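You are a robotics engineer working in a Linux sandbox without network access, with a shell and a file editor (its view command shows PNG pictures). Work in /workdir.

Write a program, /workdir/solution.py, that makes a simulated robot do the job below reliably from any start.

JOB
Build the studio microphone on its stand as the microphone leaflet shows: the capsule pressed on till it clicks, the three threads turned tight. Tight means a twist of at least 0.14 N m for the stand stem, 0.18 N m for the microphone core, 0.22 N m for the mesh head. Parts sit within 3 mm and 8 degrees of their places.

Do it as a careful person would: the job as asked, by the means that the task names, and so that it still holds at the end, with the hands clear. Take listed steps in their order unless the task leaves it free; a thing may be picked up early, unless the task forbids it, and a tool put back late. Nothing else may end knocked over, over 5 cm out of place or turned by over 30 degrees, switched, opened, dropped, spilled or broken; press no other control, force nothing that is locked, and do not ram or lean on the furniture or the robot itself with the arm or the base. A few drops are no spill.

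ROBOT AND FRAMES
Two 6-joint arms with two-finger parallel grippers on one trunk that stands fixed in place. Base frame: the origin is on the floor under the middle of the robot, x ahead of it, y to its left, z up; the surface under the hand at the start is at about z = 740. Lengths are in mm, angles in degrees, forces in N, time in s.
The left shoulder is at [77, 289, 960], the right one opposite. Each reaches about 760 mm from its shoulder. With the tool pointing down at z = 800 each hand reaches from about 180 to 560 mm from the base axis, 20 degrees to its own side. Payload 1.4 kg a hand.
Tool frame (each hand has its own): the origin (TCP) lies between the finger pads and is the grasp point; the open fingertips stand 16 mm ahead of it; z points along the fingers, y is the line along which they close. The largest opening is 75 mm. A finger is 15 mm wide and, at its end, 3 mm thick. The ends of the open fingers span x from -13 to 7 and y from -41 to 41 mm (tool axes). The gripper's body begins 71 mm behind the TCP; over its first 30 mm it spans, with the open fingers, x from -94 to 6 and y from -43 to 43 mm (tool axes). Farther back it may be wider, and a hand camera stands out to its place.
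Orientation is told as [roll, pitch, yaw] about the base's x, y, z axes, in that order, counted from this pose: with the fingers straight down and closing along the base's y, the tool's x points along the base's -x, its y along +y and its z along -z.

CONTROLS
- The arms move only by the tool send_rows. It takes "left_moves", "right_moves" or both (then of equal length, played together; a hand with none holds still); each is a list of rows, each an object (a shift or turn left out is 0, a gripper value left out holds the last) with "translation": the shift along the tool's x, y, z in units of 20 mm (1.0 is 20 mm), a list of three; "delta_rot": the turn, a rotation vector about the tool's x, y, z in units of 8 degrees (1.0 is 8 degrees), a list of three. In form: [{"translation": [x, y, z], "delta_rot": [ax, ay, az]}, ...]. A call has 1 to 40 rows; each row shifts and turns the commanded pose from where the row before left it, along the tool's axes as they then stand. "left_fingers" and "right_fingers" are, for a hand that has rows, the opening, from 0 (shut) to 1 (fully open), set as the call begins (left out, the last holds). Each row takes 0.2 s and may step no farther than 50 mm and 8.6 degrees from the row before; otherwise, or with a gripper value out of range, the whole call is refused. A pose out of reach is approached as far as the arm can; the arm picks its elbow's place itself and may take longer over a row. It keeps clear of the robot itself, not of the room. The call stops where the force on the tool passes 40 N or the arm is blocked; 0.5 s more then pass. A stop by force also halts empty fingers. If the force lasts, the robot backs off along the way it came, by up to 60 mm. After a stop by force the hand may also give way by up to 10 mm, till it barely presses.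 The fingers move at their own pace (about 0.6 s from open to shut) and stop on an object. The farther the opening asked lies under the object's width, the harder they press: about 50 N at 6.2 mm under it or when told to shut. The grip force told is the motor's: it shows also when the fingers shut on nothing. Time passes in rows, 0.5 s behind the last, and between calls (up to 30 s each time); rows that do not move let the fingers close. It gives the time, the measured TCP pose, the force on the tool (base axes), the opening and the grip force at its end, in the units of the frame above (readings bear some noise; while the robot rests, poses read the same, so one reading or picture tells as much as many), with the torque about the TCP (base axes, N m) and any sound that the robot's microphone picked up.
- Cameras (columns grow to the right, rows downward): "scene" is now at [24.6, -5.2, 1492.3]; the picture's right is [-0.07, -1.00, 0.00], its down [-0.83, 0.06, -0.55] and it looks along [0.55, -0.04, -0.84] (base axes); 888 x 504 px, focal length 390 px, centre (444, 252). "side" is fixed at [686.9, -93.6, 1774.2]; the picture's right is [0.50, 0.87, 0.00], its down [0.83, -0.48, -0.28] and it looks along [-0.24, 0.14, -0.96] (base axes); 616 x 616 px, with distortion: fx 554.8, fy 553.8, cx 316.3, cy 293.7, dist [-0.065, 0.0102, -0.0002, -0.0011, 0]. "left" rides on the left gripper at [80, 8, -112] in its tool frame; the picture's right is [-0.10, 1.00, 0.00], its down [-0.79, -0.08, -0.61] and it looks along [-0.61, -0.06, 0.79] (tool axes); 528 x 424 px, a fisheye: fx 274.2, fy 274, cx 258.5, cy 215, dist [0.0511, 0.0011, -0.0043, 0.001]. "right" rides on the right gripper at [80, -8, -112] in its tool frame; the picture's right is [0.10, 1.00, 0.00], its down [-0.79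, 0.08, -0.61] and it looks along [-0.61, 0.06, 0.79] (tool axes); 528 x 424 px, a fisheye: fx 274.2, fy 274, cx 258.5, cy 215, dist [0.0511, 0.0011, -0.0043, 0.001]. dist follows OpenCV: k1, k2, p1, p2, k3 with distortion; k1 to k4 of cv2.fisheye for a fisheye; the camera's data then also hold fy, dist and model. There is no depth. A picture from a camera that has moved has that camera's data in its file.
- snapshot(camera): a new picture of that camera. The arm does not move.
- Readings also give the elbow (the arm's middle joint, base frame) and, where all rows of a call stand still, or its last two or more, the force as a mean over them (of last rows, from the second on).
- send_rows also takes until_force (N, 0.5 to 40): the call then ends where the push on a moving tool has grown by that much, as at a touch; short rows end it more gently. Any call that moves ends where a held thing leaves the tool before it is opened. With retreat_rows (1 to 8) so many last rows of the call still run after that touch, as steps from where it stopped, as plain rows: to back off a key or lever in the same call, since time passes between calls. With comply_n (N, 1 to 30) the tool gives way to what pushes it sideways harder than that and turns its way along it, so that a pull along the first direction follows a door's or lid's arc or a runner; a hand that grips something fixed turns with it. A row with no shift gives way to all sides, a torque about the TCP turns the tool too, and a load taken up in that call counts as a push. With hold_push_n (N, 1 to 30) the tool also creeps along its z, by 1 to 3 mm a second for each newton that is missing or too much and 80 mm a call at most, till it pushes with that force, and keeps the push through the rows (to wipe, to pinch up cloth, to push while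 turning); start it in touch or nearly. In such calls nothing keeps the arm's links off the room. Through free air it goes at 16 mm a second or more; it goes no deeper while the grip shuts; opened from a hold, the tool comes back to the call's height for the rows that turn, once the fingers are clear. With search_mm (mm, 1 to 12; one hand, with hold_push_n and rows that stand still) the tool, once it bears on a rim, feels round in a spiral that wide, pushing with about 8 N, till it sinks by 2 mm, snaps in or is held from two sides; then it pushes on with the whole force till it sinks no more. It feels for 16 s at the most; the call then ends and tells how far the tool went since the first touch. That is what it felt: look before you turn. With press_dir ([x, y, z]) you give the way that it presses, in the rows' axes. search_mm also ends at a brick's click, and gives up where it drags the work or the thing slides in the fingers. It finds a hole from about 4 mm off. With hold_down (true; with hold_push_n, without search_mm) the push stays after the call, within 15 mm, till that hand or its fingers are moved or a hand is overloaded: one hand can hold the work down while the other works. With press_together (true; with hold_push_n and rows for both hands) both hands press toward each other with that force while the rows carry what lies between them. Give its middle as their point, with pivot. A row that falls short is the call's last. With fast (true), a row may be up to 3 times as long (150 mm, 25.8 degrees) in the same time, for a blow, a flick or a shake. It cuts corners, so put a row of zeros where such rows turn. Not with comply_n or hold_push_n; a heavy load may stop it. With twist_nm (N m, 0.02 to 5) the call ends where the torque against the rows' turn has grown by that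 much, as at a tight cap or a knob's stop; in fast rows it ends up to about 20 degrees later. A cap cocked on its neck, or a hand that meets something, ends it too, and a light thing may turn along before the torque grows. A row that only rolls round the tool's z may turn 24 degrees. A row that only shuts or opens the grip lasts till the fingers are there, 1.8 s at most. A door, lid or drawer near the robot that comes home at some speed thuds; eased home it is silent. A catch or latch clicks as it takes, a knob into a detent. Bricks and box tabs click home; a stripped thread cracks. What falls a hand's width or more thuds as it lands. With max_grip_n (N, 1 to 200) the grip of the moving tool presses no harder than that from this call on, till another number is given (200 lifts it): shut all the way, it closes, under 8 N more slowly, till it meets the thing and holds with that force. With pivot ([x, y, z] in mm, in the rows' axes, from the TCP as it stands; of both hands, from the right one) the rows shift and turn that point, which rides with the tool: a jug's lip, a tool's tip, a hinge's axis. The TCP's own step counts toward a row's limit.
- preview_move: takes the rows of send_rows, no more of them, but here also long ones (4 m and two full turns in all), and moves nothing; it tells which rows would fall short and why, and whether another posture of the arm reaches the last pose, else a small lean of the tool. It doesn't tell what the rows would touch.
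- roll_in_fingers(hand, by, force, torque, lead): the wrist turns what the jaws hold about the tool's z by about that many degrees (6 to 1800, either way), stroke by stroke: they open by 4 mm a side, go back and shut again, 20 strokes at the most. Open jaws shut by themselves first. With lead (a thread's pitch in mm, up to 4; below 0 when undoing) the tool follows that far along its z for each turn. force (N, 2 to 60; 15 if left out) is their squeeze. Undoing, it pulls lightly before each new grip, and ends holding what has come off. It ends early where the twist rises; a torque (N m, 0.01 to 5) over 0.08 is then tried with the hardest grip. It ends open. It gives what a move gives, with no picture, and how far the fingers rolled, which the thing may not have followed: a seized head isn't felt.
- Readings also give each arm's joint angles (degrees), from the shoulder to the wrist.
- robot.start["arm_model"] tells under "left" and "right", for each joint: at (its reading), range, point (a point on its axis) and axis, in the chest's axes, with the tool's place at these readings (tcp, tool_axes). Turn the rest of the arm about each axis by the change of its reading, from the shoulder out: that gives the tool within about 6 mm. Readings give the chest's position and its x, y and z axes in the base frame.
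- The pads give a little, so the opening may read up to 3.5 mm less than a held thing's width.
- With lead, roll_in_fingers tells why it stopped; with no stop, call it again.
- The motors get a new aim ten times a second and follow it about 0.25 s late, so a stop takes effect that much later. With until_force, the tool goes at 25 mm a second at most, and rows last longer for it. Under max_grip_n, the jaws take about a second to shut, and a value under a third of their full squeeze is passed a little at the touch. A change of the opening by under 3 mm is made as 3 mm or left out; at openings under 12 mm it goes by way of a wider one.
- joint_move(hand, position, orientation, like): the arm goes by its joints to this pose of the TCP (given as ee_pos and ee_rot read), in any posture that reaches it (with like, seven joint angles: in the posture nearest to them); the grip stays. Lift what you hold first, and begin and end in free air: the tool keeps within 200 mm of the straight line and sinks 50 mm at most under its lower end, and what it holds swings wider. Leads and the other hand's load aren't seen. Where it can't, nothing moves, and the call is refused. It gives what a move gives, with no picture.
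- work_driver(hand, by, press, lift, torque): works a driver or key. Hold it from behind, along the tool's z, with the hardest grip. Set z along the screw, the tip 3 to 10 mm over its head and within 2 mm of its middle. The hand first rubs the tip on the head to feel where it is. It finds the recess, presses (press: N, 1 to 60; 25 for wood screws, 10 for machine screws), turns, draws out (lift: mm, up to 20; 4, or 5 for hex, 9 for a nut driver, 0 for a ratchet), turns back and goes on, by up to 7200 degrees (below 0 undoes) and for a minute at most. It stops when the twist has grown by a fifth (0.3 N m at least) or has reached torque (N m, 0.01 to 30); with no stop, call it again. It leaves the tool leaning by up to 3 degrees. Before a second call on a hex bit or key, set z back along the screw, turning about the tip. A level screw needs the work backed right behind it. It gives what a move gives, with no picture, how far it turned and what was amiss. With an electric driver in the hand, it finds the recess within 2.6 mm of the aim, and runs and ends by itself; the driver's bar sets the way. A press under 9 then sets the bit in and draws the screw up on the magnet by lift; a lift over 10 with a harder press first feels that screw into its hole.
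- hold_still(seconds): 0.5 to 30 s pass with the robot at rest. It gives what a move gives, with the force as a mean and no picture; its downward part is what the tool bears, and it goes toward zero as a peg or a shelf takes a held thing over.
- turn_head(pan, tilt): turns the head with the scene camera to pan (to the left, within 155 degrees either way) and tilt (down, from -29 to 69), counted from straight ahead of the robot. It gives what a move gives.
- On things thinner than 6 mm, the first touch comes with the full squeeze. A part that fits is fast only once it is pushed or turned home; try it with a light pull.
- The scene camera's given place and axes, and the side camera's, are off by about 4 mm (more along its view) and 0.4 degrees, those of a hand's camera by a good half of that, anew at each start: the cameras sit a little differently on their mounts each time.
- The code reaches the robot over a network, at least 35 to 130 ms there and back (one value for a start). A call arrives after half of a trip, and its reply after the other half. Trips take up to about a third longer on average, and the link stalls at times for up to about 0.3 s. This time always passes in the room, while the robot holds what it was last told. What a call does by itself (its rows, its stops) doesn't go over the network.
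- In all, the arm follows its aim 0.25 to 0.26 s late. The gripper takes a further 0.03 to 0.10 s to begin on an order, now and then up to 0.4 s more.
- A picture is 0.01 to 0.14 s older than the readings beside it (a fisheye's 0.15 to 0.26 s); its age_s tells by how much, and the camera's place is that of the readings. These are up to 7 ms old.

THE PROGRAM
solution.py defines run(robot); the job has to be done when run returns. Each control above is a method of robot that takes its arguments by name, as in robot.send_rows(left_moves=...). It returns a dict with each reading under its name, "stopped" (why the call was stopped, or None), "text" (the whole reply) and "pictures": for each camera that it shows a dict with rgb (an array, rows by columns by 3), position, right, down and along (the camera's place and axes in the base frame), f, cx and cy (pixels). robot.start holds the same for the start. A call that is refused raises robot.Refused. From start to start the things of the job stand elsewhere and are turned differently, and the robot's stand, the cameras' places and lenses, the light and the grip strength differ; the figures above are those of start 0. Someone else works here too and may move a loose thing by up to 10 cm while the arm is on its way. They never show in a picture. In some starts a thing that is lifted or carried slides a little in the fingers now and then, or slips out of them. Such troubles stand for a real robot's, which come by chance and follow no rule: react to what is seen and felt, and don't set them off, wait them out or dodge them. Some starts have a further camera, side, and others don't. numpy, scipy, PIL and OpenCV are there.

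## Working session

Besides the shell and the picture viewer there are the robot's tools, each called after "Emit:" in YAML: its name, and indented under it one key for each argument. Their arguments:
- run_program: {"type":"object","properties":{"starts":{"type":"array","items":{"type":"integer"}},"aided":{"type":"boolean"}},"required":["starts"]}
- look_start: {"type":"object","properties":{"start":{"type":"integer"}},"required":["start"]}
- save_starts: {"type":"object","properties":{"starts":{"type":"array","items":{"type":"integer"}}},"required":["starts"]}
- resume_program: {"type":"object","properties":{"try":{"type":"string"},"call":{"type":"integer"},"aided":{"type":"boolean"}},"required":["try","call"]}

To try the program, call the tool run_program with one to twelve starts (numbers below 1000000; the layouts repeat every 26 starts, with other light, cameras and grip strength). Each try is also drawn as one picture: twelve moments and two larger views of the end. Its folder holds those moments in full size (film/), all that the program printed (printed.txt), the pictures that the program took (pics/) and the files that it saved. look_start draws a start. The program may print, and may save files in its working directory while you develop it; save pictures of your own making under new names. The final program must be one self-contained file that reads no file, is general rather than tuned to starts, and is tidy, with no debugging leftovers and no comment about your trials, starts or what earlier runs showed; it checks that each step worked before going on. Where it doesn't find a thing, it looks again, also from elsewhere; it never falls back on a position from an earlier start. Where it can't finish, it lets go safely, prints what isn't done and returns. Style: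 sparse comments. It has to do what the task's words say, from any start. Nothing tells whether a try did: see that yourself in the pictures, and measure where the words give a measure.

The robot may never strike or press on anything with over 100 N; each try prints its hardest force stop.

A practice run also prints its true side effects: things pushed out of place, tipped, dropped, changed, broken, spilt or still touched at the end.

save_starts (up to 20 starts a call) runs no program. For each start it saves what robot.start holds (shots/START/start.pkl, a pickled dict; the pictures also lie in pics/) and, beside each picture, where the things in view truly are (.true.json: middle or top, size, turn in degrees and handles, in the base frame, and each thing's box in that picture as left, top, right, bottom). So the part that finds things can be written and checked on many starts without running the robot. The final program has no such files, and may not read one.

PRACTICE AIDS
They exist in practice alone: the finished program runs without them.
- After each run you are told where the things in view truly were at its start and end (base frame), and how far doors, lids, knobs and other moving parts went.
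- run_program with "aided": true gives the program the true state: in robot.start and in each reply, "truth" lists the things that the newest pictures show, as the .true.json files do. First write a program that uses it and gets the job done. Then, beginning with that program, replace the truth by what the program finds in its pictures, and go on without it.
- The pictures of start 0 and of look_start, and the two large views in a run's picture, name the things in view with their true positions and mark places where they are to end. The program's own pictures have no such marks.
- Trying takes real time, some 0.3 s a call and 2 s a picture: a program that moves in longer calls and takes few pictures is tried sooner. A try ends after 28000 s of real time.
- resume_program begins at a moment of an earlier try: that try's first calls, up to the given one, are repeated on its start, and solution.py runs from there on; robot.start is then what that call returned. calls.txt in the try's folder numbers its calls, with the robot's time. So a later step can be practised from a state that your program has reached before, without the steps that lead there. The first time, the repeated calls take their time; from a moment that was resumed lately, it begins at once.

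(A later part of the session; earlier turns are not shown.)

View /workdir/pics/a.png

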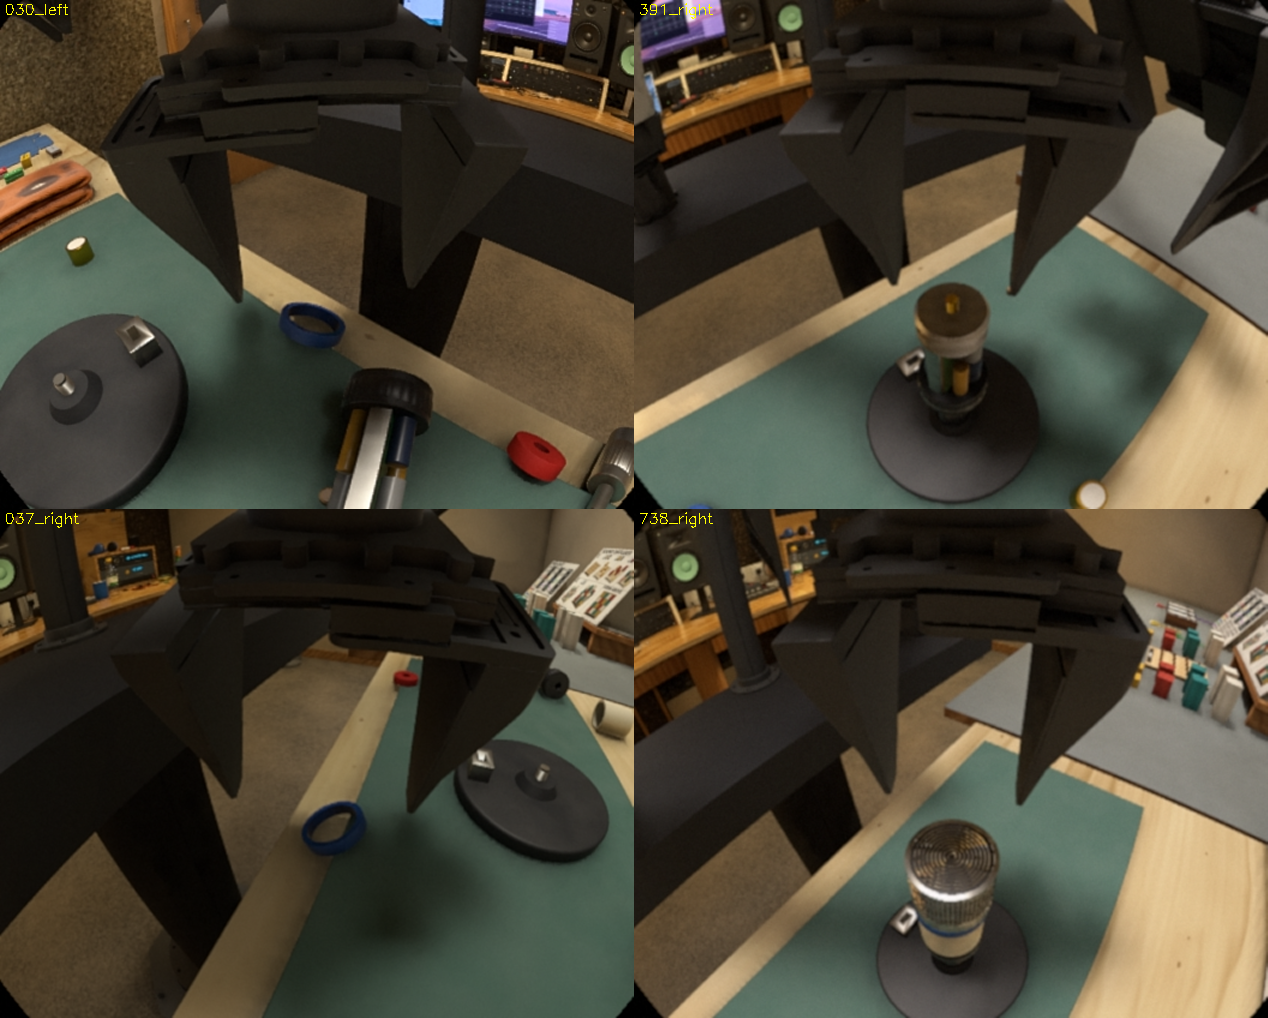

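```bash
cd /workdir; wc -l src/*.py; ls
```

```text
   211 src/10_geometry.py
   240 src/20_camera.py
   186 src/30_parts.py
    73 src/35_room.py
   393 src/37_sight.py
   347 src/40_arm.py
   143 src/50_grasp.py
   191 src/60_bench.py
   301 src/70_steps.py
  2085 total
__pycache__
build.py
collect.py
colours.pkl
cols.npy
data.py
det_close.pkl
det_head.pkl
dev.py
devrun.py
devsol.py
fake.py
fing.npy
fits.pkl
gt.pkl
kin.py
lg.py
mic.py
mont.py
old
ov.py
pics
runs
shots
solution.py
src
start0
t1.py
t10.py
t11.py
t12.py
t13.py
t14.py
t15.py
t16.py
t17.py
t18.py
t2.py
t20.py
t21.py
t22.py
t23.py
t24.py
t25.py
t26.py
t27.py
t28.py
t3.py
t30.py
t31.py
t32.py
t33.py
t34.py
t35.py
t36.py
t37.py
t38.out
t38.py
t4.py
t40.py
t41.py
t42.py
t5.py
t6.py
t7.py
t8.py
t9.py
vis0.py
x_stem.py
xs.py
```

```bash
cd /workdir; cat src/10_geometry.py src/30_parts.py src/35_room.py
```

```text
"""Builds the studio microphone on its stand.

Lengths are in mm, angles in degrees, poses are 4x4 matrices in the base frame. Every round part
has its origin in the middle of its underside and z along its axis.
"""
import itertools
from collections import namedtuple
from contextlib import suppress
from copy import copy
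from functools import cache, cached_property

import cv2
import numpy as np
from scipy.ndimage import gaussian_filter
from scipy.sparse.csgraph import dijkstra
from scipy.spatial.transform import Rotation

X, Y, Z = np.eye(3)
TOOL_DOWN = np.diag([-1.0, 1.0, -1.0])


class Trouble(Exception):
    """A step did not work out."""


# ---------------------------------------------------------------- geometry

def norm(v):
    return np.linalg.norm(v, axis=-1)


def unit(v):
    return v / (norm(v)[..., None] + 1e-12)


def dot(a, b):
    return (a * b).sum(-1)


def angle_between(a, b):
    return np.degrees(np.arccos(np.clip(dot(a, b), -1, 1)))


def turn(vector):
    """Rotation matrices for rotation vectors in degrees."""
    v = np.radians(vector)
    return Rotation.from_rotvec(v.reshape(-1, 3)).as_matrix().reshape(v.shape + (3,))


def about(axis, angle):
    return turn(np.multiply.outer(angle, axis))


def turn_vector(R):
    return np.degrees(Rotation.from_matrix(R).as_rotvec())


def heading(angle):
    return about(Z, angle)[..., 0]


def bearing(v):
    return np.degrees(np.arctan2(v[..., 1], v[..., 0]))


def pose(R=np.eye(3), p=(0, 0, 0)):
    T = np.zeros(np.broadcast_shapes(np.shape(R)[:-2], np.shape(p)[:-1]) + (4, 4))
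    T[..., :3, :3], T[..., :3, 3], T[..., 3, 3] = R, p, 1
    return T


def shift(p):
    return pose(p=p)


def rotate(R, v):
    return (R[..., :3, :3] @ np.asarray(v, float)[..., None])[..., 0]


def inverse(T):
    R = np.swapaxes(T[..., :3, :3], -1, -2)
    return pose(R, -rotate(R, T[..., :3, 3]))


def carry(T, points):
    """Points (n, 3) under the poses T (..., 4, 4)."""
    return np.asarray(points) @ np.swapaxes(T[..., :3, :3], -1, -2) + T[..., None, :3, 3]


def nudge(T, step):
    """Shift by step[:3] and turn by step[3:] about the pose's own origin, in the outer axes."""
    return pose(turn(step[..., 3:]) @ T[..., :3, :3], T[..., :3, 3] + step[..., :3])


def step_between(A, B):
    R = B[..., :3, :3] @ np.swapaxes(A[..., :3, :3], -1, -2)
    return np.concatenate([B[..., :3, 3] - A[..., :3, 3], turn_vector(R)], -1)


def swing(point, axis, angle):
    """The motion that turns the world about a line."""
    return shift(point) @ pose(about(axis, angle)) @ shift(-np.asarray(point))


def axis_pose(origin, axis):
    """A pose with z along axis."""
    z = unit(np.asarray(axis, float))
    x = unit(np.cross(np.where(np.abs(z[..., 2:]) > 0.9, Y, Z), z))
    return pose(np.stack([x, np.cross(z, x), z], -1), origin)


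def aim(yaw, pitch, roll=0.0):
    """Tool axes: fingers pitched from straight down toward the heading yaw, rolled about themselves."""
    return about(Z, yaw) @ about(Y, -np.asarray(pitch, float)) @ TOOL_DOWN @ about(Z, roll)


def straight(A, B, mm=10.0, degrees=4.0):
    """Poses from A (left out) to B along a line."""
    step = step_between(A, B)
    n = int(np.ceil(max(norm(step[:3]) / mm, norm(step[3:]) / degrees, 1e-6)))
    return nudge(A, np.outer(np.arange(1, n + 1) / n, step))


def grid(*values):
    return [g.ravel() for g in np.meshgrid(*values, indexing="ij")]


def joined(pieces):
    return tuple(map(np.concatenate, zip(*pieces)))


def robust_fit(residuals, x, steps, prior, sigma, weight=1.0, rounds=3):
    """Gauss-Newton with outliers weighed down; residuals takes a batch of parameter vectors."""
    for _ in range(rounds):
        r = residuals(np.vstack([x, x + np.diag(steps)]))
        J, r = ((r[1:] - r[0]) / steps[:, None]).T, r[0]
        w = weight / (sigma * (1 + (r / (2 * sigma)) ** 2)) ** 2
        info = J.T @ (J * w[:, None]) + prior
        x = x - np.linalg.solve(info, J.T @ (w * r) + prior @ x)
    return x, info


# ---------------------------------------------------------------- kinematics

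class Chain:
    """One arm. Its six joints are counted from the pose with the upper arm upright and the tool down."""

    UPPER, FORE, WRIST, TOOL = 264.0, np.array([245.0, 0, 60]), 73.95, np.array([44.0, 0, 166.3])
    LIMITS = np.array([[-140, 140], [-88, 118], [-88, 85], [-178, -2], [-88, 88], [-118, 118]], float)

    def __init__(self, start, side):
        points = np.array(start["arm_model"][side]["point"]) + start["chest position"]
        self.root = np.r_[points[0, :2], points[1, 2]]
        self.neck = norm(points[1] - self.root)

    def links(self, q):
        """Shoulder, elbow, fourth joint, wrist centre, and the tool's pose."""
        base = about(Z, q[..., 0])
        upper, fore, wrist = (base @ about(Y, q[..., 1:k].sum(-1)) for k in (2, 3, 4))
        shoulder = self.root + self.neck * base[..., 0]
        elbow = shoulder + self.UPPER * upper[..., 2]
        fourth = elbow + fore @ self.FORE
        centre = fourth - self.WRIST * wrist[..., 2]
        R = wrist @ about(X, q[..., 4]) @ about(Z, q[..., 5]) @ TOOL_DOWN
        return shoulder, elbow, fourth, centre, pose(R, centre + R @ self.TOOL)

    def tool(self, q):
        return self.links(q)[4]

    def motor(self, q):
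        """The far end of the motor that stands out from the wrist centre."""
        return self.links(q)[3] + rotate(about(Z, q[..., 0]) @ about(Y, q[..., 1:4].sum(-1)), [72, 0, 3])

    def joints(self, T):
        """Joint angles for the poses T; not a number where the arm is too short."""
        R = T[..., :3, :3]
        w = T[..., :3, 3] - R @ self.TOOL - self.root
        yaw = bearing(w)
        M = about(Z, -yaw) @ R @ TOOL_DOWN
        pitch = np.arctan2(M[..., 0, 2], M[..., 2, 2])
        r = norm(w[..., :2]) - self.neck + self.WRIST * np.sin(pitch)
        h = w[..., 2] + self.WRIST * np.cos(pitch)
        d, a, b = np.hypot(r, h), self.UPPER, norm(self.FORE)
        with np.errstate(invalid="ignore"):
            upper = np.arctan2(r, h) - np.arccos((a * a + d * d - b * b) / (2 * a * d))
            bend = np.pi / 2 - np.arccos((a * a + b * b - d * d) / (2 * a * b))
        fore = bend + np.arctan2(self.FORE[2], self.FORE[0])
        return np.degrees(np.stack([np.radians(yaw), upper, fore, pitch - upper - fore,
                                    -np.arcsin(np.clip(M[..., 1, 2], -1, 1)),
                                    np.arctan2(M[..., 1, 0], M[..., 1, 1])], -1))

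    def room(self, q):
        """Degrees left to the nearest joint limit or to the stretched elbow."""
        room = np.minimum(q - self.LIMITS[:, 0], self.LIMITS[:, 1] - q).min(-1)
        return np.nan_to_num(np.minimum(room, (q[..., 2] + 68) / 2), nan=-90)

    def jacobian(self, q):
        """Tool motion (mm, degrees) per degree of each joint."""
        return step_between(self.tool(q), self.tool(q + 0.01 * np.eye(6))).T / 0.01

    def gravity(self, q):
        """Rough torques (N m) of the arm's weight on its joints."""
        shoulder, elbow, fourth, centre, T = self.links(q)
        hand = T[..., :3, 3] + rotate(T, [-30, 0, -110])
        out = heading(q[..., 0])
        side = np.cross(Z, out)
        on_fourth = 9 * (hand - fourth)
        on_elbow = 9 * (hand - elbow) + 10 * (fourth - elbow)
        on_shoulder = on_elbow + 30 * (elbow - shoulder)
        roll = -9 * dot(hand - centre, side) * np.cos(np.radians(q[..., 1:4].sum(-1)))
        return np.stack([dot(on_shoulder, out), dot(on_elbow, out), dot(on_fourth, out), roll], -1) / 1000


# ---------------------------------------------------------------- parts

# A cylinder (half: radius, half height) or a box (three half sizes), and the room to leave round it.
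Solid = namedtuple("Solid", "T half pad")
# A stretch of wall to grip, with the turn about the part's axis that sets it square to the pads.
Band = namedtuple("Band", "radius low high spin", defaults=[0])

# Means and spreads of red over green, blue over green, brightness (logs, against the board) and graininess.
LOOKS = {
    "hole": [(0.32, -0.10, -1.2, 0.7), (0.07, 0.12, 0.7, 0.7)],
    "black": [(0.29, -0.02, -1.2, 0.8), (0.08, 0.11, 0.4, 0.55)],
    "metal": [(0.29, -0.06, -0.27, 0.7), (0.08, 0.08, 0.35, 0.65)],
    "mesh": [(0.29, -0.02, -0.27, 1.15), (0.06, 0.06, 0.33, 0.5)],
    "works": [(0.28, -0.06, -0.6, 0.9), (0.14, 0.2, 0.6, 0.7)],
    "red": [(1.42, -0.05, -0.6, 0.4), (0.25, 0.08, 0.42, 0.6)],
    "blue": [(-0.11, 0.46, -0.6, 0.6), (0.16, 0.15, 0.38, 0.7)],
    "beige": [(0.31, -0.10, 0.03, 0.05), (0.04, 0.05, 0.36, 0.4)],
    "gold": [(0.26, -0.75, -0.7, 0.6), (0.13, 0.45, 0.5, 0.6)],
    "white": [(0.28, 0.0, 0.6, 0.3), (0.04, 0.06, 0.35, 0.7)]}


def box(T, low, high, pad=0):
    low, high = np.array(low, float), np.array(high, float)
    return Solid(T @ shift((low + high) / 2), (high - low) / 2, pad)


def corners(solid):
    if len(solid.half) == 3:
        return carry(solid.T, np.c_[tuple(grid(*[np.linspace(-h, h, 2 + int(h / 12)) for h in solid.half]))])
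    rim = solid.half[0] * heading(np.arange(0, 360, 24.0))
    heights = np.linspace(-1, 1, 2 + int(solid.half[1] / 12)) * solid.half[1]
    return carry(solid.T, np.vstack([rim + z * Z for z in heights]))


class Round:
    """A turned shape. Its profile runs from the middle of the underside to that of the top, as (r, z, look)."""

    def __init__(self, *profile, T=pose()):
        points = np.array([(0, 0)] + [corner[:2] for corner in profile], float)
        self.T, self.sides = T, [(a, b, corner[2]) for a, b, corner in zip(points, points[1:], profile)]
        walls = [(a[0], a[1], b[1]) for a, b, _ in self.sides if a[0] == b[0]]
        runs = [list(run) for _, run in itertools.groupby(walls, lambda wall: wall[0])]
        self.bands = [Band(run[0][0], run[0][1], run[-1][2]) for run in runs]
        self.solids = [Solid(T @ shift([0, 0, (low + high) / 2]), (r, (high - low) / 2), 0) for r, low, high, _ in self.bands]

    def surface(self, spacing):
        """Points on the surface, their normals scaled by area, and their looks."""
        rings = []
        for a, b, look in self.sides:
            rows = max(1, round(norm(b - a) / spacing))
            for k in range(rows if look else 0):
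                (r, z), (dr, dz) = a + (b - a) * (k + 0.5) / rows, (b - a) / rows
                n = max(4, round(2 * np.pi * r / spacing))
                out = heading((np.arange(n) + k / 2) * 360 / n)
                rings.append((carry(self.T, r * out + z * Z), rotate(self.T, dz * out - dr * Z) * 2 * np.pi * r / n,
                              np.full(n, list(LOOKS).index(look))))
        return joined(rings)

    def outline(self, eye, spacing):
        """Points on the edges that face the eye, and the piece of edge that each stands for."""
        eye, edges = carry(inverse(self.T), [eye])[0], []
        for (a, b, _), (_, c, _) in zip(self.sides, self.sides[1:]):
            n = max(8, round(2 * np.pi * b[0] / spacing))
            out = heading(np.arange(n) * 360 / n)
            points = b[0] * out + b[1] * Z
            seen = np.any([dot(dz * out - dr * Z, eye - points) > 0 for dr, dz in (b - a, c - b)], 0)
            edges.append((points[seen], np.cross(Z, out[seen]) * 2 * np.pi * b[0] / n))
        for r, low, high, _ in self.bands:
            for sign in (1, -1) if norm(eye[:2]) > r else ():
                out = r * heading(bearing(eye) + sign * np.degrees(np.arccos(r / norm(eye[:2]))))
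                edges.append(polyline([out + low * Z, out + high * Z], spacing))
        points, pieces = joined(edges)
        return carry(self.T, points), rotate(self.T, pieces)


class Block:
    """A box, with the same methods as a turned shape."""

    def __init__(self, low, high, look):
        self.ends, self.look = np.array([low, high], float), list(LOOKS).index(look)
        self.solids = [box(pose(), low, high)]

    def surface(self, spacing):
        size, faces = self.ends[1] - self.ends[0], []
        for axis, end in itertools.product(range(3), (0, 1)):
            shares = [[end] if k == axis else (np.arange(n) + 0.5) / n for k, n in enumerate(np.ceil(size / spacing))]
            points = self.ends[0] + np.c_[tuple(grid(*shares))] * size
            normal = (2 * end - 1) * np.eye(3)[axis] * size.prod() / size[axis] / len(points)
            faces.append((points, np.tile(normal, (len(points), 1)), np.full(len(points), self.look)))
        return joined(faces)

    def outline(self, eye, spacing):
        facing, edges = np.array([eye < self.ends[0], eye > self.ends[1]]), []
        for axis, i, j in itertools.product(range(3), (0, 1), (0, 1)):
            if facing[i, axis - 1] or facing[j, axis - 2]:
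                ends = self.ends.copy()
                ends[:, axis - 1], ends[:, axis - 2] = self.ends[i, axis - 1], self.ends[j, axis - 2]
                edges.append(polyline(ends, spacing))
        return joined(edges)


class Part:
    """A part of the job; pose is where it is believed to lie, None while that is unknown or it is held.

    seat is its place on the stand's base. It has to be lined up at entry and passes what stands there at over;
    it comes to rest at play, from where it is screwed or pressed down. All three are heights over the seat.
    """

    def __init__(self, name, shapes, seat=(0, 0, 0), entry=0, over=0, play=0, squeeze=30, bands=None, either_way=False,
                 spins=np.arange(0, 360, 10.0)):
        self.name, self.shapes, self.seat = name, shapes, shift(seat)
        self.entry, self.over, self.play = entry, max(entry, over), play
        self.squeeze, self.either_way, self.spins = squeeze, either_way, spins
        self.bands = bands or [band for band in shapes[0].bands if band.radius > 10]
        self.points = np.vstack([corners(solid) for solid in self.solids(pose())])
        self.radius, self.height = norm(self.points[:, :2]).max(), self.points[:, 2].max()
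        self.size = np.hypot(self.radius, self.height / 2)
        self.hull = np.vstack([self.points, joined([shape.surface(4) for shape in shapes])[0]])
        self.skin = joined([shape.surface(np.sqrt(self.radius * min(self.height, 50)) / 5) for shape in shapes])
        self.pose, self.doubt, self.held, self.fitted = None, 0, False, False
        self.turned, self.clicked = 0, False

    def outline(self, eye, spacing):
        return joined([shape.outline(eye, spacing) for shape in self.shapes])

    def solids(self, T=None, pad=0):
        T = self.pose if T is None else T
        return [Solid(T @ solid.T, solid.half, pad) for shape in self.shapes for solid in shape.solids]

    def middle(self, T=None):
        T = self.pose if T is None else T
        return T[..., :3, 3] + T[..., :3, 2] * self.height / 2

    def around(self, middle, axis):
        return axis_pose(middle - unit(axis) * self.height / 2, axis)

    def flipped(self, T):
        return T @ swing(self.height / 2 * Z, X, 180)

    def lowest(self, T):
        """Height of the lowest point under the poses T."""
        lows = []
        for place, half, _ in self.solids(T):
            up = np.abs(place[..., 2, :3])
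            up = up if len(half) == 3 else np.stack([norm(up[..., :2]), up[..., 2]], -1)
            lows.append(place[..., 2, 3] - up @ half)
        return np.min(lows, 0)

    def rest(self, T, board):
        """The poses T (n, 4, 4), raised or lowered till the part touches the ground."""
        local = inverse(board) @ T
        beyond, _, above, below = relief(self.middle(local)[:, :2])
        lift = np.where(beyond < 0, above, below) - self.lowest(local)
        edge = np.abs(beyond) < self.size
        points = carry(local[edge], self.hull)
        lift[edge] = (level(points) - points[..., 2]).max(1)
        return shift(np.outer(lift, Z)) @ T


def make_parts():
    """The stand's base, then the other parts in the leaflet's order."""
    return [
        Part("stand base", [Round((72, 0, "black"), (72, 14, "black"), (19, 14, "black"), (12, 22, "black"),
                                  (4.6, 22, "black"), (4.6, 33, "metal"), (0, 33, "metal")),
                            Block([-63, -13, 14], [-45, 13, 30], "metal"), Block([-56.7, -5.7, 29.9], [-51.3, 5.7, 30], "hole")]),
        Part("stand stem", [Round((5, 0, "hole"), (12, 0, "metal"), (12, 42, "metal"), (4.5, 42, "metal"),
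                                  (4.5, 62, "metal"), (0, 62, "metal"))], (0, 0, 22), entry=11, play=5),
        Part("rubber damper", [Round((4.8, 0, None), (16.8, 0, "red"), (16.8, 10, "red"), (4.8, 10, "red"), (0, 10, None))],
             (0, 0, 64), entry=20, squeeze=12, either_way=True),
        Part("microphone core", [Round((5.5, 0, "hole"), (21.8, 0, "black"), (21.8, 18, "black"), (17.5, 18, "black"),
                                       (17.5, 68, "works"), (17.5, 82, "metal"), (2.7, 82, "metal"), (2.7, 91, "gold"),
                                       (0, 91, "gold"))], (0, 0, 74.5), entry=9.5, play=4),
        Part("sleeve", [Round((18.2, 0, "hole"), (22, 0, "beige"), (22, 48, "beige"), (18.2, 48, "beige"), (0, 48, "hole"))],
             (0, 0, 92.5), entry=64, over=73, squeeze=20, either_way=True),
        Part("trim ring", [Round((18.4, 0, None), (22.8, 0, "blue"), (22.8, 9, "blue"), (18.4, 9, "blue"), (0, 9, None))],
             (0, 0, 140.5), entry=16, over=25, squeeze=20, either_way=True),
        Part("capsule", [Round((2.7, 0, "hole"), (12.5, 0, "gold"), (12.5, 19.7, "gold"), (9.8, 20, "gold"), (0, 20, "white"))],
             (0, 0, 157), entry=8.5, play=1.5),
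        Part("mesh head", [Round((18.5, 0, "hole"), (22.5, 0, "metal"), (22.5, 11.7, "metal"), (22.5, 45, "mesh"),
                                 (20.2, 46, "metal"), (0, 46, "mesh"))], (0, 0, 149), entry=7.5, over=28, play=5, squeeze=25),
        Part("pop shield", [Block([-2, -5, 0], [2, 5, 18], "metal"), Block([-3.5, -6, 18], [3.5, 6, 127], "black"),
                            Round((36.3, 0, "black"), (36.3, 8, "black"), (0, 8, "black"), T=pose(about(Y, 90), [-4, 0, 162.7]))],
             (-54, 0, 14), entry=16, spins=np.zeros(1),
             bands=[Band(3.5 if spin % 180 else 6, 45, 120, spin) for spin in range(0, 360, 90)])]


# ---------------------------------------------------------------- keeping clear

# Through a finger: z, the pad's back edge in x (its front edge is at PAD_FRONT), the thickness.
FINGER = np.array([[14.7, -8, 3.2], [7, -13.5, 4.2], [-1.5, -22, 5.5], [-14, -31, 8.3], [-26, -40, 13.3],
                   [-43, -65, 20], [-60, -90, 26]])
PAD_FRONT = 7.0
# The room between each open pad and the part.
MARGIN = 6.5


def hand_balls(opening):
    """The hand as balls (x, y, z, radius) in the tool's frame."""
    balls = []
    for z, back, thickness in FINGER:
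        r = thickness / 2
        count = 2 + int((PAD_FRONT - back - thickness) / max(8, 1.4 * r))
        balls += [(x, sign * (opening / 2 + r), z, r)
                  for x in np.linspace(back + r, PAD_FRONT - r, count) for sign in (1, -1)]
    balls += [(x, y, -87, 17) for x in (-80, -56, -32, -8) for y in (-30, 0, 30)]
    balls += [(-44, 0, -125, 42), (-44, 0, -166, 45), (15, 0, -125, 12), (40, 0, -124, 12), (62, 0, -122, 14),
              (85, 0, -119, 26)]
    return np.array(balls, float)


def hand_pieces(opening):
    """Corner points of the two fingers and the body, in the tool's frame."""
    finger = np.array([(x, opening / 2 + y, z) for z, back, thickness in FINGER
                       for x in (back, PAD_FRONT) for y in (0, thickness)])
    body = np.c_[tuple(grid(np.linspace(-94, 8, 4), np.linspace(-50, 50, 5), np.array([-56.0, -100, -160])))]
    return finger, finger * [1, -1, 1], body


def gaps(points, solid):
    """Signed distances of points from a solid."""
    q = np.abs((points - solid.T[:3, 3]) @ solid.T[:3, :3])
    if len(solid.half) == 2:
        q = np.stack([np.hypot(q[..., 0], q[..., 1]), q[..., 2]], -1)
    q = q - solid.half
    return norm(np.maximum(q, 0)) + np.minimum(q.max(-1), 0) - solid.pad


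def clearance(centres, radii, solids, enough=40.0):
    """The least gap of each set of balls (n, m, 3) to the solids, up to enough."""
    least = np.full(len(centres), enough)
    middle = (centres.max(1) + centres.min(1)) / 2
    size = (norm(centres - middle[:, None]) + radii).max(1)
    for solid in solids:
        near = gaps(middle, solid) - size < least
        if near.any():
            least[near] = np.minimum(least[near], (gaps(centres[near], solid) - radii).min(1))
    return least


def rod(a, b, radius):
    return Solid(axis_pose((a + b) / 2, b - a), (radius, norm(b - a) / 2 + 0.7 * radius), 14)


def floors(board):
    return [box(board, [-900, -1500, -300], [900, 1500, TABLE_Z - BOARD_Z]), box(board, [*-BOARD_HALF, -50], [*BOARD_HALF, 0])]


def fixtures(board):
    """The board's peg and the shield's holder."""
    return [box(board, [-65, 135, -5], [-55, 145, 8], 2), box(board, HOLDER - [9, 13, 5], HOLDER + [9, 13, 16], 2)]


def keep_out(board):
    """The space that the robot's own stand and other people's things take up round the work place."""
    return [box(pose(), [-400, -470, 0], [185, 470, 895], 10),
            box(board, [340, -1500, -50], [900, 1500, 280], 5), box(board, [-125, -1500, -50], [125, -335, 32], 3),
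            box(board, [125, -1500, -50], [900, -335, 65], 3), box(board, [-900, 640, -50], [900, 1500, 150], 5)]
```

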